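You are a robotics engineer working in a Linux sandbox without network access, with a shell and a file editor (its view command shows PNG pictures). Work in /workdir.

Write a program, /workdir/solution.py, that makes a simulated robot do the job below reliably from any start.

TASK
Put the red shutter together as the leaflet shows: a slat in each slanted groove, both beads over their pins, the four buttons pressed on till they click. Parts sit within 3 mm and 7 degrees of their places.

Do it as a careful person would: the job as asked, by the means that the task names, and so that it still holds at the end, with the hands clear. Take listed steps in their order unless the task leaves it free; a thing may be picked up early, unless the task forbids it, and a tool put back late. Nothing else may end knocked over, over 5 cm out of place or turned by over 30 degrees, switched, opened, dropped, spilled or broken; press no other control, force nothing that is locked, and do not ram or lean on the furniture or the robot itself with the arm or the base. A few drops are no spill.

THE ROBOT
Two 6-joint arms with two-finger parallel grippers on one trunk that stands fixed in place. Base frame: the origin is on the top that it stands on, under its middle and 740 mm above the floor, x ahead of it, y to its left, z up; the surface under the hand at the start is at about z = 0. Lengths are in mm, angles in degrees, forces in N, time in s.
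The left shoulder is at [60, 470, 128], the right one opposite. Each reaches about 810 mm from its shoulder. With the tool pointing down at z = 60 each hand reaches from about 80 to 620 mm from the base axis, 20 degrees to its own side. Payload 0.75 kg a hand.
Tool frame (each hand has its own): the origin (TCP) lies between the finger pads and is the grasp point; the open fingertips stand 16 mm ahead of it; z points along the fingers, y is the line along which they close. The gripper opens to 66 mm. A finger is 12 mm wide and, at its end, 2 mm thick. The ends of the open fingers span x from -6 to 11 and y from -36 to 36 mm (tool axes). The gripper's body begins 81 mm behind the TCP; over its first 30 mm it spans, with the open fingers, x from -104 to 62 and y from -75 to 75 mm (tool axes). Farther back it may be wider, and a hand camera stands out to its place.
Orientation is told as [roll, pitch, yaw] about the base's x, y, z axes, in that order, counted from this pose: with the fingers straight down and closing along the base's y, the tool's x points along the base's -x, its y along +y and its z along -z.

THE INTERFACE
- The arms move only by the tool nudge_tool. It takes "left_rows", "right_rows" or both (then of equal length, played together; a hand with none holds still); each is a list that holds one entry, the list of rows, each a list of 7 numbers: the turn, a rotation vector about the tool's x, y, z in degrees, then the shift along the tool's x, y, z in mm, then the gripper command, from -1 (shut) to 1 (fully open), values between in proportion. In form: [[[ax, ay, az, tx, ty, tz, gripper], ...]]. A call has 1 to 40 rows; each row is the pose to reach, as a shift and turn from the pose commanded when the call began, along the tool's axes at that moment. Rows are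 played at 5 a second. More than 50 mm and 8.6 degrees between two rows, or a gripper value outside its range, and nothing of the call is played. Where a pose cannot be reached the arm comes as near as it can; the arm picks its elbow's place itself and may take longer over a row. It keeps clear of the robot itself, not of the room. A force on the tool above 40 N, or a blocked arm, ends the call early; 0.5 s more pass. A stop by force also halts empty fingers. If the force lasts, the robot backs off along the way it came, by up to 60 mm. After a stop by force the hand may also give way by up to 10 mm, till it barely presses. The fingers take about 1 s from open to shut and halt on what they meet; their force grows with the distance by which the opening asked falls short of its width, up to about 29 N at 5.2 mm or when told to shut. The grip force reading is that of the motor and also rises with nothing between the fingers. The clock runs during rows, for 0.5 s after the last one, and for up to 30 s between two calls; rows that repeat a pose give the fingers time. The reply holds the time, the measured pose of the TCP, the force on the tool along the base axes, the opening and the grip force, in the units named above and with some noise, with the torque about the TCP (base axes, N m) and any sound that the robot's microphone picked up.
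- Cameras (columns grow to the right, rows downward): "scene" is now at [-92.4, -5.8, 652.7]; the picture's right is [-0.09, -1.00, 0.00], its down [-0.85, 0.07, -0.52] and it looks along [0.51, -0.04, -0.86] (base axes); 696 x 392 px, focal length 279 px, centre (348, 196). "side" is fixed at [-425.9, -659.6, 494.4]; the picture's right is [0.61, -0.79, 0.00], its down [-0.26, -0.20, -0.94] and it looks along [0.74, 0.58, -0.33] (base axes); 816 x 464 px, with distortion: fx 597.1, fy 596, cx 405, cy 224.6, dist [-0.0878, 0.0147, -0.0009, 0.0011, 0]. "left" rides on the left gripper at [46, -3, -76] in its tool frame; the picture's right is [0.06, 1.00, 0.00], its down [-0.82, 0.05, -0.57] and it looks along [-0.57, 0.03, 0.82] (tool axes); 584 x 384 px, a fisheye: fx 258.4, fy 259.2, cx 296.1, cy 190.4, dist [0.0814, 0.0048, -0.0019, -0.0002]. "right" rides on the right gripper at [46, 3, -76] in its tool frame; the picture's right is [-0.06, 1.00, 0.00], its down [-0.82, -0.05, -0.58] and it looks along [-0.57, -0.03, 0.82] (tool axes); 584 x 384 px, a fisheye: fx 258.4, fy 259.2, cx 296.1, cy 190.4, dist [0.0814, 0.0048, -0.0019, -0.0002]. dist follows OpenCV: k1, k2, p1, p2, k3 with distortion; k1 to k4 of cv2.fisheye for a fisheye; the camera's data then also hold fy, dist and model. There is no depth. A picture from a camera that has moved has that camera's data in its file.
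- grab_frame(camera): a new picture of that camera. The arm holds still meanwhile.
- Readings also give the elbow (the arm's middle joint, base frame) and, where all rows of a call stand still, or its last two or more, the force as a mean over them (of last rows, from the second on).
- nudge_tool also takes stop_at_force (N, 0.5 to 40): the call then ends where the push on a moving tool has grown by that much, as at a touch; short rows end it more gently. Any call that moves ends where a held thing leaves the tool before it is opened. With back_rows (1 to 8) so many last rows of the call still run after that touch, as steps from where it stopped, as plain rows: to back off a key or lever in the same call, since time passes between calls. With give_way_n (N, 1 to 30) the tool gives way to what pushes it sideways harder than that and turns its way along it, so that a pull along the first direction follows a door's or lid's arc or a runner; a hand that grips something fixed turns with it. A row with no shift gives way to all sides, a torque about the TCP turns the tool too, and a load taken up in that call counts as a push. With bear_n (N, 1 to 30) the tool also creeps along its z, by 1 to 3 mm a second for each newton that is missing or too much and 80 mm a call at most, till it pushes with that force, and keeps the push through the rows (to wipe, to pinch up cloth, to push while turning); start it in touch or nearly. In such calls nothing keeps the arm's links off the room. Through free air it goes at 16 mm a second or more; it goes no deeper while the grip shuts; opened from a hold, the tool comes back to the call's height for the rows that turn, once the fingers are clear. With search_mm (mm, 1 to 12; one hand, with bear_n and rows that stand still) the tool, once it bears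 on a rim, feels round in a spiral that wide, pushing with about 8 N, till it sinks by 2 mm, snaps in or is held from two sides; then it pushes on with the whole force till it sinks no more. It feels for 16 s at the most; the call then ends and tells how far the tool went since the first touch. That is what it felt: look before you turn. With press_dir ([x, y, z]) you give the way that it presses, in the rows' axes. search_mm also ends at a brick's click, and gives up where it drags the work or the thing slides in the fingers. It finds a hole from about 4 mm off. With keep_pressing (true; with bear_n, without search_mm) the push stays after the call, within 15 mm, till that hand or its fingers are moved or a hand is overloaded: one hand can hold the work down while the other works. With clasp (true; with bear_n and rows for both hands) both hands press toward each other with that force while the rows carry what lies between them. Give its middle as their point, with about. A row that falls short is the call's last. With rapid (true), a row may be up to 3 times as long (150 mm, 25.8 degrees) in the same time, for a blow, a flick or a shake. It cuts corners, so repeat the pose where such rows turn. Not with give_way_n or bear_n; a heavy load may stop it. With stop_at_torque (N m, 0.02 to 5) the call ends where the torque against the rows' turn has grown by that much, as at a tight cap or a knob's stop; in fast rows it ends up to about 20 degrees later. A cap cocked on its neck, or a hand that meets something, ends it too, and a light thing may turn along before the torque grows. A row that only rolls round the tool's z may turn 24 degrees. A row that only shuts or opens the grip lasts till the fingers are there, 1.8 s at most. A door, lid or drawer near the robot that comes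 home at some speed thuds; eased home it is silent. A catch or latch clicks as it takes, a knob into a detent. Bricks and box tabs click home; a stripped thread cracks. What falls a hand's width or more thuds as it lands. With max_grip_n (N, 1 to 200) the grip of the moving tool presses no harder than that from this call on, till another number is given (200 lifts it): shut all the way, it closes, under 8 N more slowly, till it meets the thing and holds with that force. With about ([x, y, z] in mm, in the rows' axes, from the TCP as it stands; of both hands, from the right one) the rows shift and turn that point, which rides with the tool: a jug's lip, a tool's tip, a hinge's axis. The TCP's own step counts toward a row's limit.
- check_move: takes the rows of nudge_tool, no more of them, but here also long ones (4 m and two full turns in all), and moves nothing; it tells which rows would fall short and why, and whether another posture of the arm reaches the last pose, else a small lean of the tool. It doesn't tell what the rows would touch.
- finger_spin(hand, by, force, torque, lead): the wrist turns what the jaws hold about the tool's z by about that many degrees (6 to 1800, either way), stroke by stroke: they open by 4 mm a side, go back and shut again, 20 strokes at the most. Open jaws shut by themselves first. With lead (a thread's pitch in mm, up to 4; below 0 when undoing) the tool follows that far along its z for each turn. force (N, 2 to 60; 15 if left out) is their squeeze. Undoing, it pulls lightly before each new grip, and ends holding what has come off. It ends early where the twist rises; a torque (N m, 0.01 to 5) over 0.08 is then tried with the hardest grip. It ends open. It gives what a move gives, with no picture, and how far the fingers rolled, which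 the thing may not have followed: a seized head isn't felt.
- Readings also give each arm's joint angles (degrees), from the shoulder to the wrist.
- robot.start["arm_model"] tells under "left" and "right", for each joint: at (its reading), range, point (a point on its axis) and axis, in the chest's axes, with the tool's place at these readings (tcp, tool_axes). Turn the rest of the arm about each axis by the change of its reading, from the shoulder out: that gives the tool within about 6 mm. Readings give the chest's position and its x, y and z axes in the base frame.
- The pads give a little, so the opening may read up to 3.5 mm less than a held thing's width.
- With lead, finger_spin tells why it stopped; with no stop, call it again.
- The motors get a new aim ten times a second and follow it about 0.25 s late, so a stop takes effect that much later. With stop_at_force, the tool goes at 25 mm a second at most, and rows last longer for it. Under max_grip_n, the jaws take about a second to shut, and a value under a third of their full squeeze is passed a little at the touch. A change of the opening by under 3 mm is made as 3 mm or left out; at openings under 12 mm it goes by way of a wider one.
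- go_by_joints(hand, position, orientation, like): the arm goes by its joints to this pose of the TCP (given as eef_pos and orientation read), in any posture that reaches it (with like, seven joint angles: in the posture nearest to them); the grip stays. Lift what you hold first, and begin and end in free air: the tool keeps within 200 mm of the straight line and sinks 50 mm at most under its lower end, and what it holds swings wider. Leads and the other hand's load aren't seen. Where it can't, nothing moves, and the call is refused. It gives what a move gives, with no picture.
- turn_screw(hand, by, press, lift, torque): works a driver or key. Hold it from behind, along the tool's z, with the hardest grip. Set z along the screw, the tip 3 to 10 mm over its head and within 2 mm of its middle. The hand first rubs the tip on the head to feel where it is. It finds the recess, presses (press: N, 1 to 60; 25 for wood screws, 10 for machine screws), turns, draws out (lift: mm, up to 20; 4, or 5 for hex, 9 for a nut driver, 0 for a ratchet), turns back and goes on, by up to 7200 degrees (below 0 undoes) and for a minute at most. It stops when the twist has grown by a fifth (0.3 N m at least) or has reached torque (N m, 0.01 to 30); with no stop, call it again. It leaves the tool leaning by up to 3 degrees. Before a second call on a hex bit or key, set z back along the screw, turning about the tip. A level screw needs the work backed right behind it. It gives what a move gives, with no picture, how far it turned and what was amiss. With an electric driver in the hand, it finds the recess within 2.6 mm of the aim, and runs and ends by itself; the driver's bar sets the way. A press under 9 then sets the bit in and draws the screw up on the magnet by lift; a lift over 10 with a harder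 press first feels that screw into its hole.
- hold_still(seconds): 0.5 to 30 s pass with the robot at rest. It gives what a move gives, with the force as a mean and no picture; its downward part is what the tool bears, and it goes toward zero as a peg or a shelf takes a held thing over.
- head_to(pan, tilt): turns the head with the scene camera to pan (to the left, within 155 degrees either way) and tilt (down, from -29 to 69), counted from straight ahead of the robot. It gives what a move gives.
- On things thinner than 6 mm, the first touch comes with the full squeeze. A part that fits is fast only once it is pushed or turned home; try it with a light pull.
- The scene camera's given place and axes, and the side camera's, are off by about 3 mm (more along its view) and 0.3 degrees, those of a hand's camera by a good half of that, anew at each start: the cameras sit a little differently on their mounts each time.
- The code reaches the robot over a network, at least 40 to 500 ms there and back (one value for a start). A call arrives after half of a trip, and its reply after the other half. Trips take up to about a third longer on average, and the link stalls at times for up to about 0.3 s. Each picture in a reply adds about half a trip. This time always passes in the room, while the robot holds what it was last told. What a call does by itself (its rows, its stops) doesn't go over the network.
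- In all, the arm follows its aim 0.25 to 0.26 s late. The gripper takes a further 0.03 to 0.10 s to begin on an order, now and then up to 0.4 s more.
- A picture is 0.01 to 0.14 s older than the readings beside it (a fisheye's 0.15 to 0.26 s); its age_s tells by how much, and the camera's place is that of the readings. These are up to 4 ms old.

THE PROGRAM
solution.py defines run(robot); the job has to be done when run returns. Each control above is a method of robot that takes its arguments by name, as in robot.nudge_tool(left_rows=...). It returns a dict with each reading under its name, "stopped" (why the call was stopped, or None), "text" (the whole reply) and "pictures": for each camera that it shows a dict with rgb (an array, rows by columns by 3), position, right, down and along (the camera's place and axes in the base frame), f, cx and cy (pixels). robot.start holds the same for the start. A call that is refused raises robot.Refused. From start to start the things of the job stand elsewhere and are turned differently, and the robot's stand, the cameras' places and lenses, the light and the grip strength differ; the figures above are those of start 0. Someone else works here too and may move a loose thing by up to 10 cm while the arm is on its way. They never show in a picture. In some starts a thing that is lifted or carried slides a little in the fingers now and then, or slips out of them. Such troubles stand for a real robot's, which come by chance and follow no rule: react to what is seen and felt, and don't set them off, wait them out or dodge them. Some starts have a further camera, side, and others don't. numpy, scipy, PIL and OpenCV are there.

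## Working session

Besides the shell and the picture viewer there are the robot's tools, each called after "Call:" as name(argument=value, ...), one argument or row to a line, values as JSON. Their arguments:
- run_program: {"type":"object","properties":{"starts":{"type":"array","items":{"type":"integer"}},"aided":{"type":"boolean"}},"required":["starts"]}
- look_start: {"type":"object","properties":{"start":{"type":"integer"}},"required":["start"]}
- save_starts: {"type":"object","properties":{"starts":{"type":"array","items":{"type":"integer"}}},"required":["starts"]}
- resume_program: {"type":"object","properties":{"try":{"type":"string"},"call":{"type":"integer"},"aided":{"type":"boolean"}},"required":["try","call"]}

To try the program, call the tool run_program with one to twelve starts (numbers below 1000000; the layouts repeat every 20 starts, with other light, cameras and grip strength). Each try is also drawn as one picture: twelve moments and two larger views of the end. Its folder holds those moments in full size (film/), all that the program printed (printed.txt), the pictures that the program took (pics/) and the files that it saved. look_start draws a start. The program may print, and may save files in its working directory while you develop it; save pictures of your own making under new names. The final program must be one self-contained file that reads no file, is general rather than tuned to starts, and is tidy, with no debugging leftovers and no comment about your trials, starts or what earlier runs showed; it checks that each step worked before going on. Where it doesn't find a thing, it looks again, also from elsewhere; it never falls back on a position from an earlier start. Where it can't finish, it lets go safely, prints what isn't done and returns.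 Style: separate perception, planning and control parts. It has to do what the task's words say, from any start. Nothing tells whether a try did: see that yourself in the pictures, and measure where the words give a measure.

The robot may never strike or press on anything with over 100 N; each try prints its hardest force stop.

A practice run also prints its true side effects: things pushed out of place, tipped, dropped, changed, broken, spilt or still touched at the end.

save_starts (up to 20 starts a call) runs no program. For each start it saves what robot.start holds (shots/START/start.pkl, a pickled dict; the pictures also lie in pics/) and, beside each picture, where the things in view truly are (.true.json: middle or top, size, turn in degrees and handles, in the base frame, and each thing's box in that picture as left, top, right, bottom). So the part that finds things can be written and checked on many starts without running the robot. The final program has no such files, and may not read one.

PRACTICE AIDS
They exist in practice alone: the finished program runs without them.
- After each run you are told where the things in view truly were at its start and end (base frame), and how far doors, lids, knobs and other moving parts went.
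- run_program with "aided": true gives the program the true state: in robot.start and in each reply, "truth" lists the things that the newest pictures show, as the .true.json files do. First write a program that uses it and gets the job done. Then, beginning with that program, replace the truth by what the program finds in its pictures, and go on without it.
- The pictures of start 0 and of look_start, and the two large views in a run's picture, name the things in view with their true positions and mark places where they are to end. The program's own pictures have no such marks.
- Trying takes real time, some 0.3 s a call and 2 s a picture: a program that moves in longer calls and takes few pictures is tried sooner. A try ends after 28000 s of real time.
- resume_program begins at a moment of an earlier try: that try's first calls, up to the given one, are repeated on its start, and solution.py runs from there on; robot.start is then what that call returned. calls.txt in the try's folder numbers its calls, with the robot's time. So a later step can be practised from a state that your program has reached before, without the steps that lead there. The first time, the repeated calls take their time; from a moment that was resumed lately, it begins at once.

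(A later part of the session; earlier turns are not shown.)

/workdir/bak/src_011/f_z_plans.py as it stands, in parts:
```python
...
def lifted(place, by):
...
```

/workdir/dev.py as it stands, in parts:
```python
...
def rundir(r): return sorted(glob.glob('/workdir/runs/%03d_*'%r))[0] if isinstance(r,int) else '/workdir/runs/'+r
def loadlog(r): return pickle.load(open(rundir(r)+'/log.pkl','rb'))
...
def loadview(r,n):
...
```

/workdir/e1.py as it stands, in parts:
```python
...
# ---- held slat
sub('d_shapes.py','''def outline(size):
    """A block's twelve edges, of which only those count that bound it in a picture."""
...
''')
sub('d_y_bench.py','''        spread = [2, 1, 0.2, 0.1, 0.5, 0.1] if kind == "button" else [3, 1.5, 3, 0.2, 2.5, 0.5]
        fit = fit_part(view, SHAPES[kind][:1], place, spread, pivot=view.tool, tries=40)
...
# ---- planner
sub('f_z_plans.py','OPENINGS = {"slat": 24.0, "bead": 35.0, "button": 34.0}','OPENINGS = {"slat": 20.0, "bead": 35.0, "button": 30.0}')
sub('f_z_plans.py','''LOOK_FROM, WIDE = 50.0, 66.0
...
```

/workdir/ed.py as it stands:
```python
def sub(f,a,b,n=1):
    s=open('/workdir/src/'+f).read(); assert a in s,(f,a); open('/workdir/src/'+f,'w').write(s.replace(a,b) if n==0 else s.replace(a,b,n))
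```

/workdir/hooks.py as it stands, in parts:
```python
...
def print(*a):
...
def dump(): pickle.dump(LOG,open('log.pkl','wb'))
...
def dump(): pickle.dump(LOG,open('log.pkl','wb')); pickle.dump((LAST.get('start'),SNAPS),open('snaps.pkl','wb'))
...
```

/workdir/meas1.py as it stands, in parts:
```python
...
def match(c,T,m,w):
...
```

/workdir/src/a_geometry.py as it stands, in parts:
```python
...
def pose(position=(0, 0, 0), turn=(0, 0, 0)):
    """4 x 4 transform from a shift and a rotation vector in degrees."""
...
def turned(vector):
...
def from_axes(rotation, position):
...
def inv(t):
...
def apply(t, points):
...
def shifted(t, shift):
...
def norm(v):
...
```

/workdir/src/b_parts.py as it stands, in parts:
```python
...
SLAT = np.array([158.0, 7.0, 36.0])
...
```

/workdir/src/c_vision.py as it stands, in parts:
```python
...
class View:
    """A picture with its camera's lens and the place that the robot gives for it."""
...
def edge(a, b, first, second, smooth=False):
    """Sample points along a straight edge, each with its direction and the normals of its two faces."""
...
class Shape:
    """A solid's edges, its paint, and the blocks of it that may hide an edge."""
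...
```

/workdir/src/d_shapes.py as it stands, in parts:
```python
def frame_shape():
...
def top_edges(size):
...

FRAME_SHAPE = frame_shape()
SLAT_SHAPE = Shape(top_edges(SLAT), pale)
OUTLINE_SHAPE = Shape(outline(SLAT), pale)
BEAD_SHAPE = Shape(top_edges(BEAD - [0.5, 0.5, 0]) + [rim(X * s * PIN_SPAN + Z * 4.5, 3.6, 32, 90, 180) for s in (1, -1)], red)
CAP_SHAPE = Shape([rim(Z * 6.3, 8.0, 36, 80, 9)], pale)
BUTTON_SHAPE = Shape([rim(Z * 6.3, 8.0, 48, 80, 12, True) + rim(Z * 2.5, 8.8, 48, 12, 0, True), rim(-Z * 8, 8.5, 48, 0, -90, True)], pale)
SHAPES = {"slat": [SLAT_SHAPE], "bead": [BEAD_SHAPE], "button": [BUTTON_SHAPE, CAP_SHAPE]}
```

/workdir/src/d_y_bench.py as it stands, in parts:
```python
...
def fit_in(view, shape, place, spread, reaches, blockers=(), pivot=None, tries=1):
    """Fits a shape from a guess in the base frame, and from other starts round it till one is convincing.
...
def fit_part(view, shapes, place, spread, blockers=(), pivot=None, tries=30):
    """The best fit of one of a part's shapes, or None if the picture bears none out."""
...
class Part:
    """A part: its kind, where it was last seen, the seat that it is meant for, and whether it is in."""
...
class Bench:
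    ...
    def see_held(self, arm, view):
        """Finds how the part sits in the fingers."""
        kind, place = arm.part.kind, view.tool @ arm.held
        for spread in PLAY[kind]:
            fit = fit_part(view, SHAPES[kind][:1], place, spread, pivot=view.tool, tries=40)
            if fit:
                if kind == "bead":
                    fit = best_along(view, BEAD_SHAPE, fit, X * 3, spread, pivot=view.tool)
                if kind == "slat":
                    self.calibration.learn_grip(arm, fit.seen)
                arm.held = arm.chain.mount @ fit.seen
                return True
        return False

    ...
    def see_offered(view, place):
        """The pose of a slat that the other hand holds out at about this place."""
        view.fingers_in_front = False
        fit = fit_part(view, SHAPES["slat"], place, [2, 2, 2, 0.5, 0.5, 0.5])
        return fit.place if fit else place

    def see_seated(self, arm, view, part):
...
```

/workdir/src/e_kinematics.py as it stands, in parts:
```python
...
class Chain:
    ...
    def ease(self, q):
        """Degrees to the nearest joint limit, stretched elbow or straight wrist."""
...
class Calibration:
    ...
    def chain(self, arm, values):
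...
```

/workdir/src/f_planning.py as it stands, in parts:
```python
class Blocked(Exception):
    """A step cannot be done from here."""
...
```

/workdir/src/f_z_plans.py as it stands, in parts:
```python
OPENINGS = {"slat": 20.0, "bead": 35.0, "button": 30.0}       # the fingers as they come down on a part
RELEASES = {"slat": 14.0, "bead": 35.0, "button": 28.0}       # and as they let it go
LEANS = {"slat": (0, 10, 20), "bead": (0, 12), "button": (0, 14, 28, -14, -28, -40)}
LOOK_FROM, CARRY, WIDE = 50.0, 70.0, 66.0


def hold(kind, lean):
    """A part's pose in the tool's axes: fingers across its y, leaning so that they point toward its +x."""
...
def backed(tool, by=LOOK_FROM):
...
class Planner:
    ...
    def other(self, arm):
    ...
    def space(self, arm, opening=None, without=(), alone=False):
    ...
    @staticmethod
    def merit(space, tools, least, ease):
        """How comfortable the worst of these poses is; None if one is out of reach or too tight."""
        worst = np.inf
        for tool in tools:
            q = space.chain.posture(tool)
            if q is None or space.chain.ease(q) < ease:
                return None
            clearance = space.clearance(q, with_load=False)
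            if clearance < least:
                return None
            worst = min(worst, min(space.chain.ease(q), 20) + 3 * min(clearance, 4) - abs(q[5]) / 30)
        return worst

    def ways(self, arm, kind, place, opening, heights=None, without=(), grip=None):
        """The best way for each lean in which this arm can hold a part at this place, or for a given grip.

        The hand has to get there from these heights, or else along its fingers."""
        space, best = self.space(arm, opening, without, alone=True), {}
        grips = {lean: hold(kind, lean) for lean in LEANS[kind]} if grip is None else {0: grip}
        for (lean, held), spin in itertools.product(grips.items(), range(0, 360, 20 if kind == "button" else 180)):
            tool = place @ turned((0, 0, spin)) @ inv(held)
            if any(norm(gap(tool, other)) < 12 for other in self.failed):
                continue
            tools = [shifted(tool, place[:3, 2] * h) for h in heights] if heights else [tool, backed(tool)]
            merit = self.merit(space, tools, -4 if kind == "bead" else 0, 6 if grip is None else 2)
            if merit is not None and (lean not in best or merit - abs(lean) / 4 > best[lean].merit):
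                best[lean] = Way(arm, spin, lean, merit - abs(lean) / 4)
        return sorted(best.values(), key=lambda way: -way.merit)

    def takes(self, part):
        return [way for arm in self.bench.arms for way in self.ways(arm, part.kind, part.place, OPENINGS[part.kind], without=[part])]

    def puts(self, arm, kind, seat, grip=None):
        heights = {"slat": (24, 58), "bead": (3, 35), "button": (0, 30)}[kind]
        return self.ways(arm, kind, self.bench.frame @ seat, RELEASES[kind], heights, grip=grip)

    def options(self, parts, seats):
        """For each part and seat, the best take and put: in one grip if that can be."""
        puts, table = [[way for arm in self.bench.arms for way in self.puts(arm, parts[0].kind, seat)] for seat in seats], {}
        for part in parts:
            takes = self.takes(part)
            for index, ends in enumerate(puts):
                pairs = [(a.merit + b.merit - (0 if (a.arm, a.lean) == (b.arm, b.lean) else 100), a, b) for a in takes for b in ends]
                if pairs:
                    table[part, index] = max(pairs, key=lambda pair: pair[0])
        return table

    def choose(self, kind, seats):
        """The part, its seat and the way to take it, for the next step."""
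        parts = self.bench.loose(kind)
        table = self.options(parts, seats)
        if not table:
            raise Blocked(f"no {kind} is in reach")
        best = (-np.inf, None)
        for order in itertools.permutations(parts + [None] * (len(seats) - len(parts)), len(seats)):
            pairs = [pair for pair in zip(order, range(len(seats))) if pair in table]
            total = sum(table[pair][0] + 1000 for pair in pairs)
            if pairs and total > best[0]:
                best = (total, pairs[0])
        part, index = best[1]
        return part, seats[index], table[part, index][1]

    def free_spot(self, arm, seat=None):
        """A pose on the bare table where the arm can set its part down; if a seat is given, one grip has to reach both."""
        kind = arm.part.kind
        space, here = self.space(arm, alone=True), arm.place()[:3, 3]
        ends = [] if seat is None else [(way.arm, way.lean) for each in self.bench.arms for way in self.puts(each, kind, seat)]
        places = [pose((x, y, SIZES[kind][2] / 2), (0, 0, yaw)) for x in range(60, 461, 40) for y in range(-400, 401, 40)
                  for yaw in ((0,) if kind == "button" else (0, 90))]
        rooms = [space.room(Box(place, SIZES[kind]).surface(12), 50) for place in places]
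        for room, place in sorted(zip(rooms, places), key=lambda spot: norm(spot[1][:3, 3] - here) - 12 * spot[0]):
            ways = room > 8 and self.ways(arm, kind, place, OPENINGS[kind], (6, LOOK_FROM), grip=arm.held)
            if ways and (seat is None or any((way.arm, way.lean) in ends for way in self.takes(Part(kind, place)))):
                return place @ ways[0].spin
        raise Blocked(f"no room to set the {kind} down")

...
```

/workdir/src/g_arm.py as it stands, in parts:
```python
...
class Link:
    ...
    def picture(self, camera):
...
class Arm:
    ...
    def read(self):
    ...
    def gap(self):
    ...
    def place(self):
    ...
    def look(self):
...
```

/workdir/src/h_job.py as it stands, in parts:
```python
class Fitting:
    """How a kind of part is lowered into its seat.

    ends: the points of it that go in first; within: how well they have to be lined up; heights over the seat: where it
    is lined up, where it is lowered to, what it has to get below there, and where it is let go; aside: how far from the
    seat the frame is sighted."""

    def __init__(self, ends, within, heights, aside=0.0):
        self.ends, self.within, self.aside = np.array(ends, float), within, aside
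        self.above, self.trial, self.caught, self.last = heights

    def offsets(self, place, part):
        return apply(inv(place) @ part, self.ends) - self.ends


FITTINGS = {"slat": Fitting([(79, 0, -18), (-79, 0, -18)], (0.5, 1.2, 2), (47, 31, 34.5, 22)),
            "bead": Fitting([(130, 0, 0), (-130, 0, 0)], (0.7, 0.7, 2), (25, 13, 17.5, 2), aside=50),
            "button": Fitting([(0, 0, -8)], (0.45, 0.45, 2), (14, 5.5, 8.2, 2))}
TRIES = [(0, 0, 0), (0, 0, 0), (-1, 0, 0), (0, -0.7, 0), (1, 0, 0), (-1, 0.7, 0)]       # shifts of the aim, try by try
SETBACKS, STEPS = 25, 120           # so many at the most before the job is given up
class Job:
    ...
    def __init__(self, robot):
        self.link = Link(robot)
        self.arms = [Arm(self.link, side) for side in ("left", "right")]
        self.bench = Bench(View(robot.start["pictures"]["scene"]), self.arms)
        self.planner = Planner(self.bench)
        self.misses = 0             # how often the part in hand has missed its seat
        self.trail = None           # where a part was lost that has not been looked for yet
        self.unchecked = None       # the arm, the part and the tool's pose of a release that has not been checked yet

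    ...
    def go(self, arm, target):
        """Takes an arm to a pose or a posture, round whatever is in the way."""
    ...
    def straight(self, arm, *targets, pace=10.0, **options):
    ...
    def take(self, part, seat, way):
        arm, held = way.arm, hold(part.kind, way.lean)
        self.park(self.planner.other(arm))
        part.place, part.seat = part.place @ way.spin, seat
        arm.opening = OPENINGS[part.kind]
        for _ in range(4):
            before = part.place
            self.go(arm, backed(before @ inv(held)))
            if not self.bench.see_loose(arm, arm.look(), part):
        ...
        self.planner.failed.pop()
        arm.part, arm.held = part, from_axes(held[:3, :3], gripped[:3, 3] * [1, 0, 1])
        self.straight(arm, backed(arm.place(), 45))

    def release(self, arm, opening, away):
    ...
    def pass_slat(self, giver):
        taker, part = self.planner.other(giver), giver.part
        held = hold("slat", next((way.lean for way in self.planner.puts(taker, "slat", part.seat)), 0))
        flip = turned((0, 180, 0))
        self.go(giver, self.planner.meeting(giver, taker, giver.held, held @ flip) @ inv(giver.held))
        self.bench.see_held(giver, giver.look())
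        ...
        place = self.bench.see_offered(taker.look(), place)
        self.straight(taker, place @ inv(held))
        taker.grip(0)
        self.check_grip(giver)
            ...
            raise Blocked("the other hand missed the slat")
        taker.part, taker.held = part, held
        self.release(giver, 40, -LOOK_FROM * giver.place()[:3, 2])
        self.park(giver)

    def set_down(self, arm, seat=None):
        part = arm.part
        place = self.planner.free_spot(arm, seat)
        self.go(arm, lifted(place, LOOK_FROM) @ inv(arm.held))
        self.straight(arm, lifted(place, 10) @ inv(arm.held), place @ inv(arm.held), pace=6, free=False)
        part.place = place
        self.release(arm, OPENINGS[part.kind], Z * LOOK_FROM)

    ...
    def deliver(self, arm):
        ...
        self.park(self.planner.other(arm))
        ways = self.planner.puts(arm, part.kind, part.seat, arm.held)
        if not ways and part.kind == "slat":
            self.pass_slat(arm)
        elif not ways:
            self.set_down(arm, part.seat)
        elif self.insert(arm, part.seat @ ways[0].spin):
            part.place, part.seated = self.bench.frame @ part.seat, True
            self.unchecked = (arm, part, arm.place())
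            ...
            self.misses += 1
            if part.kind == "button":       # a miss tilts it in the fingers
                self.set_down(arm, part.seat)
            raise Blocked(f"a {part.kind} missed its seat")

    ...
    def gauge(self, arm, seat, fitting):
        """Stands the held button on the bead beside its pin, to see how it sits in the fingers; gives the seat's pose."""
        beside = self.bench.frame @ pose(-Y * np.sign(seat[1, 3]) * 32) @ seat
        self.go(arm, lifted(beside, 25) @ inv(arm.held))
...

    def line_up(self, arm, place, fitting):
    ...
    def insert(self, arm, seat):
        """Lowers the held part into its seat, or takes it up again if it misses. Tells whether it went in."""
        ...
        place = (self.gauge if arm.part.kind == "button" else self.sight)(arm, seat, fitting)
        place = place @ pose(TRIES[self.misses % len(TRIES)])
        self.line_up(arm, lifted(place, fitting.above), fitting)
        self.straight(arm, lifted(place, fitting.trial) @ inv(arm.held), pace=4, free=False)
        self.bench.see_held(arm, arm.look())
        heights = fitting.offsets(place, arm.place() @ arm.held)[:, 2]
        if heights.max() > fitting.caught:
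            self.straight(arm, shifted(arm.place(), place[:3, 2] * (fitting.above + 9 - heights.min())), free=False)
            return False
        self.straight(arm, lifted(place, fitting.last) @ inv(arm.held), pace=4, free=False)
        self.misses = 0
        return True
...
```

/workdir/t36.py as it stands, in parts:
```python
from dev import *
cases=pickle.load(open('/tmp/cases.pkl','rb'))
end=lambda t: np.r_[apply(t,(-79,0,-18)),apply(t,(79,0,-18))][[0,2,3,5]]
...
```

View /workdir/v/a.png

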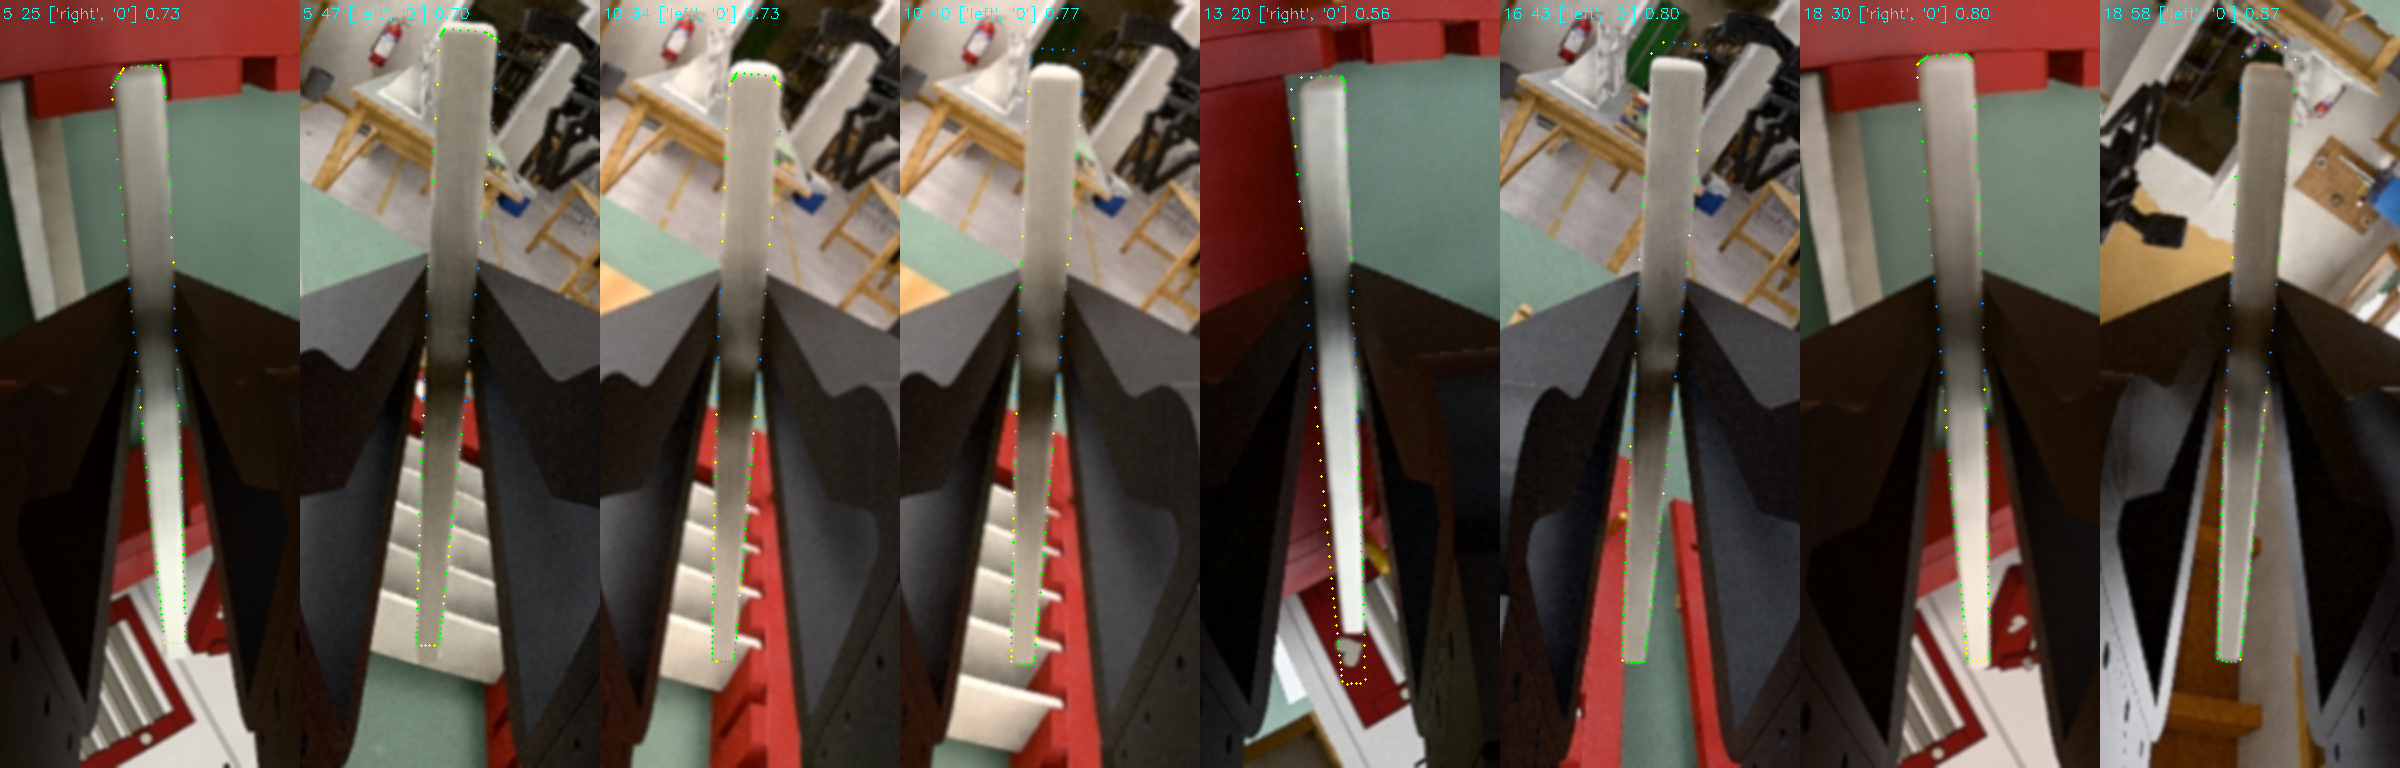

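```bash
cd /workdir && cat > t37.py <<'E'
from dev import *
import re
end=lambda t: np.r_[apply(t,(-79,0,-18)),apply(t,(79,0,-18))][[0,2,3,5]]
if not os.path.exists('/tmp/stage.pkl'):
  C=[]
  for s in (5,6,10,11,12,13,14,15,16,17,18,19):
    r='021_start%d'%s; T=open(rundir(r)+'/printed.txt').read().split('\n'); st={}
    for i,l in enumerate(T):
        if 'TAKE' in l: lean=l.split()[-2]
        if 'PASS' in l: lean='0'
        m=re.match(r'\s+p(\d+) stage',l)
        if m: st[int(m[1])]=('MISS' in T[i+1],lean,T[i+3][:60] if 'MISS' in T[i+1] else '')
    seen=set()
    for l in loadlog(r):
        if l[0]=='fit' and l[3]=='SLAT_SHAPE' and list(l[5])[:2]==[3,1.5] and l[1] in st and l[1] not in seen:
            seen.add(l[1]); v=loadview(r,l[1]); v.place=l[12]; tool=v.place@l[7]
            C.append((s,l[1],st[l[1]],v.__dict__,tool,l[15],v.place@l[9]))
  pickle.dump(C,open('/tmp/stage.pkl','wb'))
C=pickle.load(open('/tmp/stage.pkl','rb'))
if __name__=='__main__':
  sh=[]
  for s,n,(miss,lean,nxt),vd,tool,guess,old in C:
    if lean!='0': continue
    v=View.__new__(View); v.__dict__=vd
    f=fit_in(v,SLAT_SHAPE,guess,[.5,1.5,.3,.2,2.5,.5],(14,10,7,5,3,2),(),tool,1); a=inv(tool)@guess
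    g=fit_in(v,SLAT_SHAPE,guess,PLAY['slat'][0],(14,10,7,5,3,2),(),tool,40)
    if not miss: sh.append(f.share)
    if miss or f.share<.76: print(s,n,'MISS' if miss else '    ','%d/%.2f'%(f.count,f.share),(end(inv(tool)@f.place)-end(a)).round(1),'%d/%.2f'%(g.count,g.share),(end(inv(tool)@g.place)-end(a)).round(1),'old',(end(inv(tool)@old)-end(a)).round(1),nxt)
  print(np.sort(sh))
E
time python3 t37.py
```

```text
5 40 MISS 50/0.69 [-0.6  0.8 -0.5 -1.8] 54/0.80 [-1.4  0.1 -1.4 -1.3] old [-2.7  2.1 -2.6 -4.7]    p41 held d [ 1.  -0.2  1.9 -0.   0.8  0.1] 56/0.80 
5 65 MISS 56/0.82 [-0.2  0.3 -0.2 -0.7] 56/0.82 [-0.3  0.3 -0.2 -0.7] old [-0.7  1.7 -0.6 -0.6]    p66 held d [-2.9 -0.   2.7  0.  -1.3  0.1] 60/0.88 
6 57 MISS 65/0.91 [-1.1  1.8 -0.9 -4.4] 64/0.90 [-1.   1.8 -0.8 -4.4] old [-0.8  0.8 -0.6 -4.3]    p58 held d [-0.1 -0.   0.6 -0.  -0.5  0. ] 62/0.91 
10 58 MISS 55/0.73 [-0.4  1.  -0.4 -2.3] 59/0.91 [-1.9  2.5 -1.6 -7.1] old [-1.5  1.3 -1.3 -7. ]    p59 held d [-0.1 -0.1  0.9 -0.  -0.5  0.2] 63/0.94 
13 21 MISS 31/0.29 [-0.8  1.  -0.8 -2.4] 55/0.85 [ -7.5   7.   -6.4 -18. ] old [ -7.6   7.1  -6.4 -18. ]    p22 held d [-0.2  2.   0.9  0.3 -1.2 -2.4] 52/0.77 
13 29      61/0.69 [-0.5  0.9 -0.7 -2.2] 62/0.87 [-0.   1.  -0.3 -2.4] old [-0.   1.  -0.2 -2.4] 
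13 59 MISS 45/0.58 [ 0.   0.4  0.  -1. ] 56/0.86 [-1.4  2.2 -1.3 -6.2] old [-0.8 -0.9 -0.7 -6.2]    p60 held d [-0.  -0.2 -0.  -0.  -0.1  0.3] 54/0.85 
13 61 MISS 44/0.79 [-0.   0.  -0.  -0.1] 48/0.82 [ 0.  -0.4  0.  -0.1] old [-2.8  7.6 -1.9 -5. ]    p62 held d [ 0.9 -0.2 -1.7 -0.   4.8  0.3] 51/0.85 
15 19 MISS 56/0.53 [-1.   1.5 -1.1 -3.1] 63/0.91 [-5.9  3.5 -5.9 -7.5] old [-5.8  2.9 -5.8 -7.5]    p20 held d [-0.  -0.2  0.1 -0.  -0.3  0.2] 68/0.94 
16 60      52/0.47 [ 0.2 -0.3  0.2  0.6] 52/0.51 [-2.3 -0.9 -2.3  2.3] old [-5.   4.1 -4.9  0.1] 
17 56 MISS 53/0.69 [ 0.3 -0.1  0.3  0.1] 50/0.82 [-1.8  2.6 -1.3 -7. ] old [-2.9  7.9 -1.9 -7.4]    p57 held d [-0.  -0.1  0.4 -0.  -0.3  0.1] 53/0.82 
19 33 MISS 51/0.80 [-1.4  1.8 -1.2 -4.4] 52/0.80 [-1.4  1.8 -1.2 -4.4] old [-1.6  2.6 -1.3 -4.5]    p34 held d [ 0.4 -0.1  2.3 -0.   1.4  0.1] 62/0.90 
[0.47 0.69 0.76 0.77 0.77 0.78 0.78 0.79 0.79 0.8  0.81 0.81 0.82 0.82 0.82 0.82 0.82 0.82 0.82 0.83 0.84 0.84 0.84 0.84 0.84 0.84 0.84 0.85 0.85 0.85 0.86 0.86 0.86 0.87 0.87 0.87 0.87 0.87 0.87 0.87 0.87 0.87 0.87
 0.88 0.88 0.88 0.88 0.88 0.88 0.88 0.88 0.88 0.88 0.88 0.88 0.88 0.88 0.89 0.89 0.89 0.89 0.89 0.89 0.89 0.89 0.89 0.89 0.89 0.89 0.89 0.89 0.9  0.9  0.9  0.9  0.9  0.9  0.9  0.9  0.9  0.9  0.9  0.9  0.91 0.91 0.91
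 0.91 0.91 0.92 0.92 0.92 0.92 0.92 0.92 0.92 0.93 0.94 0.94 0.94 0.94 0.95 0.97]
real	0m13.528s
user	0m11.863s
sys	0m1.619s
```

```bash
cd /workdir && cat > t38.py <<'E'
from dev import *
half=SLAT/2
HELD=Shape(top_edges(SLAT)[2:]+[edge((s*X+t*Z-Y)*half,(s*X+t*Z+Y)*half,t*Z,s*X,True) for s in (1,-1) for t in (1,-1)],pale)
cases=pickle.load(open('/tmp/cases.pkl','rb'))
end=lambda t: np.r_[apply(t,(-79,0,-18)),apply(t,(79,0,-18))][[0,2,3,5]]
out={}
for name,sh in (('top',SLAT_SHAPE),('held',HELD)):
    D=[]
    for s,n,way,vd,tool,guess in cases:
        v=View.__new__(View); v.__dict__=vd
        for i,sp in enumerate(PLAY['slat']):
            f=fit_part(v,[sh],guess,sp,(),tool,40)
            if f: break
        a=inv(tool)@guess; b=inv(tool)@(f.place if f else guess)
        D.append([s,n,int(way[1]),i,f.share if f else 0,np.degrees(np.arcsin(b[2,0])-np.arcsin(a[2,0])),*(end(b)-end(a))])
    D=out[name]=np.array(D); print(name,len(D),'median',np.median(D,0)[4:],'mad',1.48*np.median(np.abs(D-np.median(D,0)),0)[4:],'wide',D[:,3].sum(),'nofit',(D[:,4]==0).sum())
A,B=out['top'],out['held']
m=(np.abs(A[:,6:]).max(1)>2)|(np.abs(B[:,6:]).max(1)>2)|(B[:,4]==0)
print(np.c_[A,B[:,3:]][m].round(1))
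E
time python3 t38.py
```

```text
top 106 median [ 0.88 -0.1   0.36  0.09  0.37 -0.2 ] mad [0.05 0.28 0.53 0.23 0.55 0.49] wide 5.0 nofit 2
held 106 median [ 0.89 -0.1   0.3   0.08  0.28 -0.19] mad [0.05 0.21 0.41 0.19 0.35 0.41] wide 2.0 nofit 1
[[  5.   47.    0.    1.    0.    0.    0.    0.    0.    0.    1.    0.    0.    0.    0.    0.    0. ]
 [  5.   54.    0.    1.    0.    0.    0.    0.    0.    0.    0.    0.7   4.4  -1.7  -4.2  -1.2   8.1]
 [ 10.   34.    0.    1.    0.7  -1.    2.    1.9   2.   -1.    0.    0.8   0.8  -2.1  -0.9  -2.1   1.3]
 [ 10.   40.    0.    0.    0.8  -0.6   2.2   0.5   2.2  -1.1   0.    0.8   0.8  -2.5  -0.9  -2.5   1.3]
 [ 10.   46.   10.    0.    0.7  -0.2  -1.5   0.2  -1.6  -0.5   0.    0.9  -0.1  -2.    0.1  -2.   -0.2]
 [ 11.   18.    0.    0.    0.9   2.    2.   -1.6   2.1   3.9   0.    0.9   2.2   1.2  -1.8   1.3   4.3]
 [ 11.   30.    0.    0.    0.8   2.9   2.5  -2.    2.7   6.    0.    0.9   3.6   1.3  -3.2   1.6   6.7]
 [ 13.   20.    0.    0.    0.8   5.4   0.1  -4.9   0.9   9.9   1.    0.8   0.4  -3.5   7.1  -3.5   8.1]
 [ 13.   28.    0.    0.    0.9   2.    2.3  -1.7   2.4   3.8   0.    0.8   3.1  -2.2  -2.3  -1.9   6.2]
 [ 13.   38.    0.    0.    0.8  -2.1   0.9   1.8   1.   -4.    0.    0.8  -2.1   0.9   1.8   1.   -4. ]
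 [ 13.   66.   10.    1.    0.7  -2.2   4.1   2.8   3.2  -3.2   0.    0.8  -0.6   0.8   0.5   0.5  -1.2]
 [ 14.   48.   10.    0.    0.7  -1.    2.9   0.9   2.5  -1.8   0.    0.9  -0.1   0.3   0.1   0.2  -0.2]
 [ 15.   18.    0.    0.    0.9   3.9   3.   -2.9   3.3   7.8   0.    0.9   4.2   1.8  -3.2   2.2   8.4]
 [ 15.   24.    0.    0.    0.9   2.1   2.1  -1.8   2.2   4.    0.    0.9   2.4   1.3  -2.2   1.5   4.4]
 [ 15.   38.    0.    0.    0.9   4.    4.2  -2.6   4.6   8.3   0.    0.8   4.4   3.2  -3.2   3.7   8.9]
 [ 15.   51.    0.    0.    0.8   1.9   1.6  -1.6   1.6   3.7   0.    0.8   1.9   1.6  -1.6   1.7   3.7]
 [ 15.   64.    0.    0.    0.8   2.3   1.7  -1.9   1.9   4.3   0.    0.8   2.2   1.8  -1.9   1.9   4.3]
 [ 16.   71.   10.    0.    0.7  -1.4   5.    0.7   4.4  -3.2   0.    0.8  -0.2   0.3  -0.1   0.3  -0.6]
 [ 17.   47.    0.    1.    0.8   3.8   2.3 -10.2   2.6   0.4   0.    0.7   0.9  -0.3  -1.4  -0.3   1.1]
 [ 19.   44.    0.    0.    0.8   4.    1.5  -3.8   1.9   7.2   0.    0.9   4.   -0.2  -3.    0.2   8. ]
 [ 19.   54.    0.    0.    0.8   2.1   1.2  -2.    1.4   3.9   0.    0.9   2.1   1.3  -2.    1.4   3.9]]
real	0m35.285s
user	0m35.035s
sys	0m0.348s
```

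```bash
cd /workdir && for s in 5 6 11 15; do grep -B4 -A3 NOFIT runs/021_start$s/printed.txt | cut -c1-140; echo; done; grep -h -A12 "TAKE bead" runs/021_start1[02]/printed.txt | cut -c1-170 | head -40
```

```text
Setback: a slat is not in the fingers.
c165 p45 look slat [263. 293.   0.] lacking 0
c165 p45 TAKE slat [260. 294.  24.] -> [ 0. 56. 32.] left 0 t=410
c170 p46  PASS
   p47 held d [0. 0. 0. 0. 0. 0.] 42/0.67 NOFIT
   p48 offered [-0.7  0.  -0.3  0.   0.  -0.2] 84/0.98
   p49 held d [-6.2 -0.  -0.8 -0.2  0.1 -0.1] 55/0.80 
   above [-0.4  0.1 46.2 -0.   0.1 -0.1] right
--
Setback: a slat had to be pushed home.
   p52 seated [ 0.7 -0.1 -0.4  0.   0.4 -0.1] 396/0.92 68/0.95
c200 p52 TAKE slat [254. 260.  24.] -> [ 0. 90. 32.] left 0 t=489
c206 p53  PASS
   p54 held d [0. 0. 0. 0. 0. 0.] 40/0.65 NOFIT
   p55 offered [-0.3  0.2 -0.4 -0.   0.1 -0.1] 83/0.98
   p56 held d [-1.2 -0.1  0.2 -0.  -0.6  0.2] 61/0.87 
   above [-0.3  0.7 47.1  0.3  0.  -0.1] right

   p78 seated [-0.2 -0.2  0.7  0.  -0.  -0. ] 27/1.00 30/0.83
  [320] nudge_tool  heard: snap
   push 7.0 [480.4, -206.5, 91.5] [0.9, 0.5, 8.3]
c321 p78 TAKE button [142. 372.   8.] -> [ 86. 130.  68.] left -28 t=829
   p80 standing d [0. 0. 0. 0. 0. 0.] F [11.7, -18.1, 3.1] 20/0.61 NOFIT
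   above [ 0.3 -1.  13.4 -0.2 -0.  -0.1] left
   p81 stage [-0.4 -0.5  8.2 -0.  -0.3 -0. ] F [0.7, -1.4, 4.0] d [ 0.4  0.2 -0.1 -0.1 -0.5 -0.1] 23/0.77 
   last [-0.2 -0.1  4.7  0.  -0.3  0.1] F [0.8, -1.4, 3.7]

   push 11.999999999999998 [477.5, -206.7, 90.9] [4.6, 3.1, 19.1]
c325 p75 TAKE button [185. 168.   8.] -> [ 86. 130.  68.] left 14 t=792
   p77 standing d [-0.   0.1  0.2  0.   0.  -0. ] F [5.1, -4.0, 13.1] 20/0.87 
   above [ 0.3 -0.4 15.3 -0.1 -0.1  0.2] left
   p78 stage [ 2.1 -1.1  7.5 -0.2 -0.5  0.1] F [7.4, -6.8, 10.8] d [0. 0. 0. 0. 0. 0.] 19/0.52 NOFIT
   last [ 0.3  0.8  2.8 -0.1 -0.1  0.2] F [4.9, -5.3, 9.9]
   p79 seated [ 0.7  0.8  1.1 -0.   0.   0. ] 26/1.00 32/0.89
   push 7.0 [475.5, 48.3, 96.9] [1.6, -1.0, 11.7]

   push 29.0 [460.4, 58.4, 77.7] [2.4, -1.9, 1.5]
c369 p86 TAKE button [ 259. -537.    8.] -> [ -86. -130.   68.] right 0 t=1002
   p88 standing d [ 1.3 -0.1 -1.4 -0.  -0.  -0. ] F [-1.5, -0.3, 13.6] 33/0.95 
   above [ 1.5  0.3 13.7 -0.   0.   0.1] right
   p89 stage [ 2.6  0.2  6.7 -0.1  0.   0.1] F [-0.1, -0.8, 8.1] d [0. 0. 0. 0. 0. 0.] 19/0.52 NOFIT
   last [ 2.3 -0.3  6.3 -0.  -0.7  0. ] F [1.8, 0.3, 13.2]
   p90 seated [ 0.4 -0.2  3.1 -0.1  0.1  0. ] 43/0.91 29/0.81
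  [396] nudge_tool  heard: snap

c239 p61 TAKE bead [188.  -6.  16.] -> [86.  0. 56.] right 0 t=631
   p63 held d [-0.6 -0.1 -0.5 -0.   0.2 -0. ] 162/0.91 165/0.91 149/0.76 163/0.92 155/0.76 153/0.75 
   above [ 0.5 -0.1 26.3 -0.3 -0.   0.1] right
   p64 stage [-0.8  0.4 12.2  0.1  0.2  0.2] F [-1.0, -0.9, 3.5] d [ 0.3  0.  -0.3  0.   0.1  0. ] 158/0.82 155/0.81 140/0.70 145/0.67 139/0.67 133/0.57 
   last [-0.6  0.5  1.7  0.   0.1  0.1] F [2.5, 2.2, 8.8]
c254 p64 TAKE bead [139.  -3.  16.] -> [-86.   0.  56.] right 0 t=676
   p66 held d [-0.3 -0.6 -0.5 -0.   0.3  0.3] 177/0.92 176/0.91 163/0.79 174/0.91 160/0.77 155/0.70 
   above [ 0.  -0.4 25.8 -0.1 -0.1 -0. ] right
   p67 stage [-0.8 -0.1 12.9 -0.   0.   0.1] F [0.2, -0.8, 3.6] d [ 0.4  0.   0.   0.   0.  -0. ] 196/0.89 197/0.90 180/0.81 190/0.85 179/0.80 155/0.60 
   last [-0.4 -0.2  2.2 -0.   0.   0.1] F [0.9, 0.0, 2.8]
c269 p67 TAKE button [  77. -138.    8.] -> [  86. -130.   68.] right 0 t=716
   p69 standing d [ 0.3 -0.1 -0.4 -0.  -0.  -0. ] F [2.1, 2.0, 14.1] 29/0.83 
   above [ 0.   0.2 13.8 -0.1  0.1  0.2] right
   p70 stage [-0.2  0.3  6.7 -0.1 -0.   0.1] F [0.6, -0.4, 3.3] d [ 0.  0. -0. -0.  0.  0.] 32/0.89 
   last [ 0.1  0.3  2.8 -0.1 -0.  -0.1] F [0.6, 2.0, 3.0]
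   p71 seated [-0.3  0.1  2.  -0.1  0.1  0. ] 46/0.95 31/0.86
   push 6.999999999999999 [429.4, -158.7, 92.8] [-2.5, -2.1, 10.9]
  [292] nudge_tool  heard: snap
--
c243 p62 TAKE bead [ 257. -124.   16.] -> [86.  0. 56.] right 0 t=625
   p64 held d [ 0.3  0.8 -0.6  0.   0.4 -0.6] 161/0.86 159/0.86 148/0.78 163/0.91 150/0.77 137/0.71 
   above [-0.4  0.3 25.6  0.1  0.   0.2] right
   p65 stage [-0.2 -0.2 12.8  0.1  0.1  0. ] F [1.8, 0.4, 2.0] d [ 0.2 -0.1 -0.2  0.   0.1  0.1] 183/0.89 186/0.90 165/0.78 157/0.74 162/0.77 133/0.63 
   last [-0.   0.   2.   0.1  0.2  0. ] F [1.3, 1.2, 2.0]
c260 p65 TAKE bead [ 208. -123.   16.] -> [-86.   0.  56.] left 0 t=669
   p67 NOFRAME 161/0.65
   p67 held d [-0.4 -1.7 -1.6  0.   0.2  1.1] 197/0.91 196/0.90 176/0.78 183/0.81 177/0.77 176/0.75 
   above [-0.4 -0.1 23.6  0.1  0.2 -0.2] left
   p68 stage [-0.6 -0.5 12.1 -0.2  0.3  0.1] F [-3.1, 5.4, 0.8] d [ 0.2  0.6  0.1 -0.   0.2 -0.4] 179/0.82 179/0.83 162/0.72 162/0.68 157/0.68 157/0.57 
   last [-0.6 -0.4  2.1  0.  -0.  -0.1] F [-0.6, 0.8, 2.6]
c278 p68 TAKE button [ 123. -260.    8.] -> [  86. -130.   68.] right 0 t=714
   p70 standing d [ 0.1 -0.2  0.8  0.  -0.1  0.1] F [2.6, 1.3, 13.2] 27/0.79 
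   above [-0.7  1.3 14.2  0.1  0.2  0.1] right
   p71 stage [0.1 0.7 8.  0.2 0.2 0.1] F [1.6, 1.9, 8.9] d [ 0.1  0.2 -0.   0.   0.1  0. ] 31/0.88 
   last [ 1.3  0.6  5.9  0.1 -0.3  0.1] F [0.6, 1.1, 8.1]
   p72 seated [-0.2  0.2 -0.2 -0.  -0.   0. ] 25/0.93 33/0.92
   push 7.000000000000001 [479.8, -211.1, 92.4] [-4.7, -3.1, 10.0]
```

```bash
cd /workdir && cat > e2.py <<'E'
from ed import sub
sub('d_shapes.py','''FRAME_SHAPE = frame_shape()
''','''def end_edges(size):
    """The upper and lower edge of each end, of which those count that bound it in a picture."""
    half = np.asarray(size) / 2
    return [edge((end + face - Y) * half, (end + face + Y) * half, face, end, True) for end in (X, -X) for face in (Z, -Z)]


FRAME_SHAPE = frame_shape()
''')
sub('d_shapes.py','''OUTLINE_SHAPE =''','''HELD_SLAT_SHAPE = Shape(top_edges(SLAT)[2:] + end_edges(SLAT), pale)
OUTLINE_SHAPE =''')
sub('d_shapes.py','''SHAPES = {"slat": [SLAT_SHAPE], "bead": [BEAD_SHAPE], "button": [BUTTON_SHAPE, CAP_SHAPE]}
''','''SHAPES = {"slat": [SLAT_SHAPE], "bead": [BEAD_SHAPE], "button": [BUTTON_SHAPE, CAP_SHAPE]}
HELD_SHAPES = {"slat": HELD_SLAT_SHAPE, "bead": BEAD_SHAPE, "button": BUTTON_SHAPE}
''')
sub('d_y_bench.py','fit_part(view, SHAPES[kind][:1], place, spread, pivot=view.tool, tries=40)','fit_part(view, [HELD_SHAPES[kind]], place, spread, pivot=view.tool, tries=40)')
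sub('d_y_bench.py','''        """The pose of a slat that the other hand holds out at about this place."""
        view.fingers_in_front = False
        fit = fit_part(view, SHAPES["slat"], place, [2, 2, 2, 0.5, 0.5, 0.5])
        return fit.place if fit else place
''','''        """The pose of a slat that the other hand holds out at about this place, or None."""
        view.fingers_in_front = False
        for spread in ([2, 2, 2, 0.5, 0.5, 0.5], [4, 3, 3, 0.5, 3, 2]):
            fit = fit_part(view, [HELD_SLAT_SHAPE], place, spread, tries=40)
            if fit:
                return fit.place
''')

# ---- planner
sub('f_z_plans.py','''LOOK_FROM, CARRY, WIDE = 50.0, 70.0, 66.0
''','''SEAT_HEIGHTS = {"slat": (22, 67), "bead": (2, 47), "button": (0, 47)}      # the lowest and highest stop over a seat
LOOK_FROM, CARRY, WIDE = 50.0, 70.0, 66.0
PASSING, SETTING_DOWN = 6, 100          # what these ways to change the grip cost in merit
''')
sub('f_z_plans.py','''    def merit(space, tools, least, ease):
        """How comfortable the worst of these poses is; None if one is out of reach or too tight."""''','''    def merit(space, tools, ease):
        """How comfortable the worst of these poses is; None if one is out of reach or too tight."""''')
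sub('f_z_plans.py','''            if clearance < least:
                return None
            worst = min(worst, min(space.chain.ease(q), 20) + 3 * min(clearance, 4) - abs(q[5]) / 30)
''','''            if clearance < -4:
                return None
            worst = min(worst, min(space.chain.ease(q), 20) + 3 * min(clearance, 4) + 10 * min(clearance, 0) - abs(q[5]) / 30)
''')
sub('f_z_plans.py','''    def ways(self, arm, kind, place, opening, heights=None, without=(), grip=None):''','''    def ways(self, arm, kind, place, opening, leans=(), heights=None, without=(), grip=None):''')
sub('f_z_plans.py','for lean in LEANS[kind]} if grip is None','for lean in leans} if grip is None')
sub('f_z_plans.py','self.merit(space, tools, -4 if kind == "bead" else 0, 6 if grip is None else 2)','self.merit(space, tools, 6 if grip is None else 2)')
sub('f_z_plans.py','''        return [way for arm in self.bench.arms for way in self.ways(arm, part.kind, part.place, OPENINGS[part.kind], without=[part])]
''','''        return [way for arm in self.bench.arms
                for way in self.ways(arm, part.kind, part.place, OPENINGS[part.kind], LEANS[part.kind], without=[part])]
''')
sub('f_z_plans.py','''        heights = {"slat": (24, 58), "bead": (3, 35), "button": (0, 30)}[kind]
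        return self.ways(arm, kind, self.bench.frame @ seat, RELEASES[kind], heights, grip=grip)
''','''        leans = (0,) if kind == "slat" else LEANS[kind]
        return self.ways(arm, kind, self.bench.frame @ seat, RELEASES[kind], leans, SEAT_HEIGHTS[kind], grip=grip)

    def delivery(self, arm):
        """The best way to seat the part that this arm holds, which may be the other arm's; or None."""
        kind, seat = arm.part.kind, arm.part.seat
        own = self.puts(arm, kind, seat, arm.held)
        if kind == "slat":
            own = own if norm(gap(arm.held, hold(kind, 0))[3:]) < 8 else []
            own += self.puts(self.other(arm), kind, seat)
        return max(own, key=lambda way: way.merit - PASSING * (way.arm is not arm), default=None)

    @staticmethod
    def change_of_grip(kind, take, put):
        if (take.arm, take.lean) == (put.arm, put.lean):
            return 0
        return PASSING if kind == "slat" and take.arm is not put.arm else SETTING_DOWN
''')
sub('f_z_plans.py','''(a.merit + b.merit - (0 if (a.arm, a.lean) == (b.arm, b.lean) else 100), a, b)''','''(a.merit + b.merit - self.change_of_grip(part.kind, a, b), a, b)''')
sub('f_z_plans.py','''        if not table:
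            raise Blocked(f"no {kind} is in reach")''','''        if not table:
            self.failed.clear()
            raise Blocked(f"no {kind} is in reach")''')
sub('f_z_plans.py','''        ends = [] if seat is None else [(way.arm, way.lean) for each in self.bench.arms for way in self.puts(each, kind, seat)]
''','''        ends = [] if seat is None else [way for each in self.bench.arms for way in self.puts(each, kind, seat)]
''')
sub('f_z_plans.py','''            ways = room > 8 and self.ways(arm, kind, place, OPENINGS[kind], (6, LOOK_FROM), grip=arm.held)
            if ways and (seat is None or any((way.arm, way.lean) in ends for way in self.takes(Part(kind, place)))):
                return place @ ways[0].spin
''','''            ways = room > 8 and self.ways(arm, kind, place, OPENINGS[kind], heights=(6, LOOK_FROM), grip=arm.held)
            if ways and (not ends or any(a.merit > 15 and self.change_of_grip(kind, a, b) < SETTING_DOWN
                                         for a in self.takes(Part(kind, place)) for b in ends)):
                return place @ ways[0].spin
''')
sub('f_z_plans.py','if a seat is given, one grip has to reach both.','if a seat is given, handy for taking it there.')

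# ---- job
sub('h_job.py','''    ends: the points of it that go in first; within: how well they have to be lined up; heights over the seat: where it
    is lined up, where it is lowered to, what it has to get below there, and where it is let go; aside: how far from the
    seat the frame is sighted."""

    def __init__(self, ends, within, heights, aside=0.0):
        self.ends, self.within, self.aside = np.array(ends, float), within, aside
        self.above, self.trial, self.caught, self.last = heights
''','''    ends: the points of it that go in first; within: how well they have to be lined up, and above: how high over the
    seat; stages: the heights that it is lowered to, each with the height that its ends have to get below there;
    tries: how often one grip is tried; aim: a shift along the part; aside: how far from the seat the frame is sighted."""

    def __init__(self, ends, within, above, stages, tries, aim=0.0, aside=0.0):
        self.ends, self.within, self.above, self.stages = np.array(ends, float), within, above, stages
        self.tries, self.aim, self.aside = tries, aim, aside
''')
sub('h_job.py','''FITTINGS = {"slat": Fitting([(79, 0, -18), (-79, 0, -18)], (0.5, 1.2, 2), (47, 31, 34.5, 22)),
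            "bead": Fitting([(130, 0, 0), (-130, 0, 0)], (0.7, 0.7, 2), (25, 13, 17.5, 2), aside=50),
            "button": Fitting([(0, 0, -8)], (0.45, 0.45, 2), (14, 5.5, 8.2, 2))}
''','''FITTINGS = {"slat": Fitting([(79, 0, -18), (-79, 0, -18)], (0.5, 1.2, 2), 47, [(31, 34.5), (22, 31)], 2, aim=-0.3),
            "bead": Fitting([(130, 0, 0), (-130, 0, 0)], (0.7, 0.7, 2), 25, [(13, 17.5), (2, 10)], 3, aim=-0.5, aside=50),
            "button": Fitting([(0, 0, -8)], (0.45, 0.45, 2), 14, [(5.5, 8.2), (2, 9)], 1)}
''')
sub('h_job.py','''        self.misses = 0             # how often the part in hand has missed its seat
''','''        self.misses = 0             # how often the part in hand has missed its seat
        self.tries = 0              # how often its present grip has been tried
''')
sub('h_job.py','''        arm.part, arm.held = part, from_axes(held[:3, :3], gripped[:3, 3] * [1, 0, 1])
        self.straight(arm, backed(arm.place(), 45))
''','''        arm.part, arm.held, self.tries = part, from_axes(held[:3, :3], gripped[:3, 3] * [1, 0, 1]), 0
        self.straight(arm, backed(arm.place(), LOOK_FROM))
''')
sub('h_job.py','''        held = hold("slat", next((way.lean for way in self.planner.puts(taker, "slat", part.seat)), 0))
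        flip = turned((0, 180, 0))
''','''        held, flip = hold("slat", 0), turned((0, 180, 0))
''')
sub('h_job.py','''        self.straight(taker, place @ inv(held))
''','''        if place is None:
            raise Blocked("the other hand does not see the slat")
        self.straight(taker, place @ inv(held))
''')
sub('h_job.py','''        taker.part, taker.held = part, held
''','''        taker.part, taker.held, self.tries = part, held, 0
''')
sub('h_job.py','''        place = self.planner.free_spot(arm, seat)
        self.go(arm, lifted(place, LOOK_FROM) @ inv(arm.held))
        self.straight(arm, lifted(place, 10) @ inv(arm.held), place @ inv(arm.held), pace=6, free=False)
''','''        place = self.planner.free_spot(arm, seat)
        self.go(arm, lifted(place, LOOK_FROM) @ inv(arm.held))
        self.bench.see_held(arm, arm.look())
        self.straight(arm, lifted(place, 12) @ inv(arm.held), lifted(place, -2) @ inv(arm.held), pace=6, free=False)
''')
sub('h_job.py','''        ways = self.planner.puts(arm, part.kind, part.seat, arm.held)
        if not ways and part.kind == "slat":
            self.pass_slat(arm)
        elif not ways:
            self.set_down(arm, part.seat)
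        elif self.insert(arm, part.seat @ ways[0].spin):
''','''        way = self.planner.delivery(arm)
        self.tries += 1
        if way is None or self.tries > FITTINGS[part.kind].tries:
            self.set_down(arm, part.seat)
        elif way.arm is not arm:
            self.pass_slat(arm)
        elif self.insert(arm, part.seat @ way.spin):
''')
sub('h_job.py','''            if part.kind == "button":       # a miss tilts it in the fingers
                self.set_down(arm, part.seat)
''','')
sub('h_job.py','''pose(-Y * np.sign(seat[1, 3]) * 32) @ seat''','''pose(Y * np.sign(arm.chain.shoulder[1]) * 31) @ seat''')
sub('h_job.py','''        place = place @ pose(TRIES[self.misses % len(TRIES)])
        self.line_up(arm, lifted(place, fitting.above), fitting)
        self.straight(arm, lifted(place, fitting.trial) @ inv(arm.held), pace=4, free=False)
        self.bench.see_held(arm, arm.look())
        heights = fitting.offsets(place, arm.place() @ arm.held)[:, 2]
        if heights.max() > fitting.caught:
            self.straight(arm, shifted(arm.place(), place[:3, 2] * (fitting.above + 9 - heights.min())), free=False)
            return False
        self.straight(arm, lifted(place, fitting.last) @ inv(arm.held), pace=4, free=False)
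''','''        place = place @ pose(X * fitting.aim + TRIES[self.misses % len(TRIES)])
        self.line_up(arm, lifted(place, fitting.above), fitting)
        for height, limit in fitting.stages:
            self.straight(arm, lifted(place, height) @ inv(arm.held), pace=4, free=False)
            unseen = not self.bench.see_held(arm, arm.look()) and arm.part.kind == "slat"
            heights = fitting.offsets(place, arm.place() @ arm.held)[:, 2]
            if unseen or heights.max() > limit:
                self.straight(arm, shifted(arm.place(), place[:3, 2] * (fitting.above + 9 - heights.min())), free=False)
                return False
''')
E
python3 e2.py && python3 t9.py 1 5 8 13 16 18 19 | cut -c1-200
```

```text
1 [390. -80.] r0(22) r0(25) r0(25) r0(25) l0R0(24) l0R0(24) l0R0(24) l0R0(24) l0R0(24) | r0(23) l0(23) | r0(23) l-14(20) r-14(25) l0(28) | 20
5 [290. -80.] r0(22) r0(26) r0(26) r0(25) l0R0(25) l0R0(25) l0R0(25) l0R0(25) l0R0(24) | r0(24) l0(24) | r0(25) l0(28) r-40(12) r0(27) | 17
8 [390.  20.] r0(21) r0(26) r0(26) r0(26) l0R0(26) l0R0(26) l0R0(26) l0(25) l0(25) | l0(23) l0(23) | r0(28) l0(28) l28(18) l0(28) | 17
13 [390. -30.] r0(22) r0(25) r0(25) r0(25) l0R0(25) l0R0(25) l0R0(25) l0R0(25) l0R0(24) | r0(23) r0(23) | r0(28) l0(24) r-28(21) l0(28) | 22
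16 [390.  20.] r0(21) r0(25) r0(25) r0(24) l0R0(26) l0R0(26) l0R0(25) l0(25) l0(25) | l0(24) l0(23) | r0(28) l0(28) r0(28) l0(28) | 18
18 [390. -80.] r0(22) r0(26) r0(26) r0(26) l0R0(25) l0R0(25) l0R0(25) l0R0(25) l0R0(25) | r0(23) l0(23) | r0(28) l-14(20) r0(28) l0(28) | 15
19 [390.  20.] r0(21) r0(25) r0(25) r0(25) l0R0(24) l0R0(24) l0R0(24) l0(24) l0(24) | l0(23) r0(23) | r0(28) l0(28) r0(28) l0(28) | 18
```

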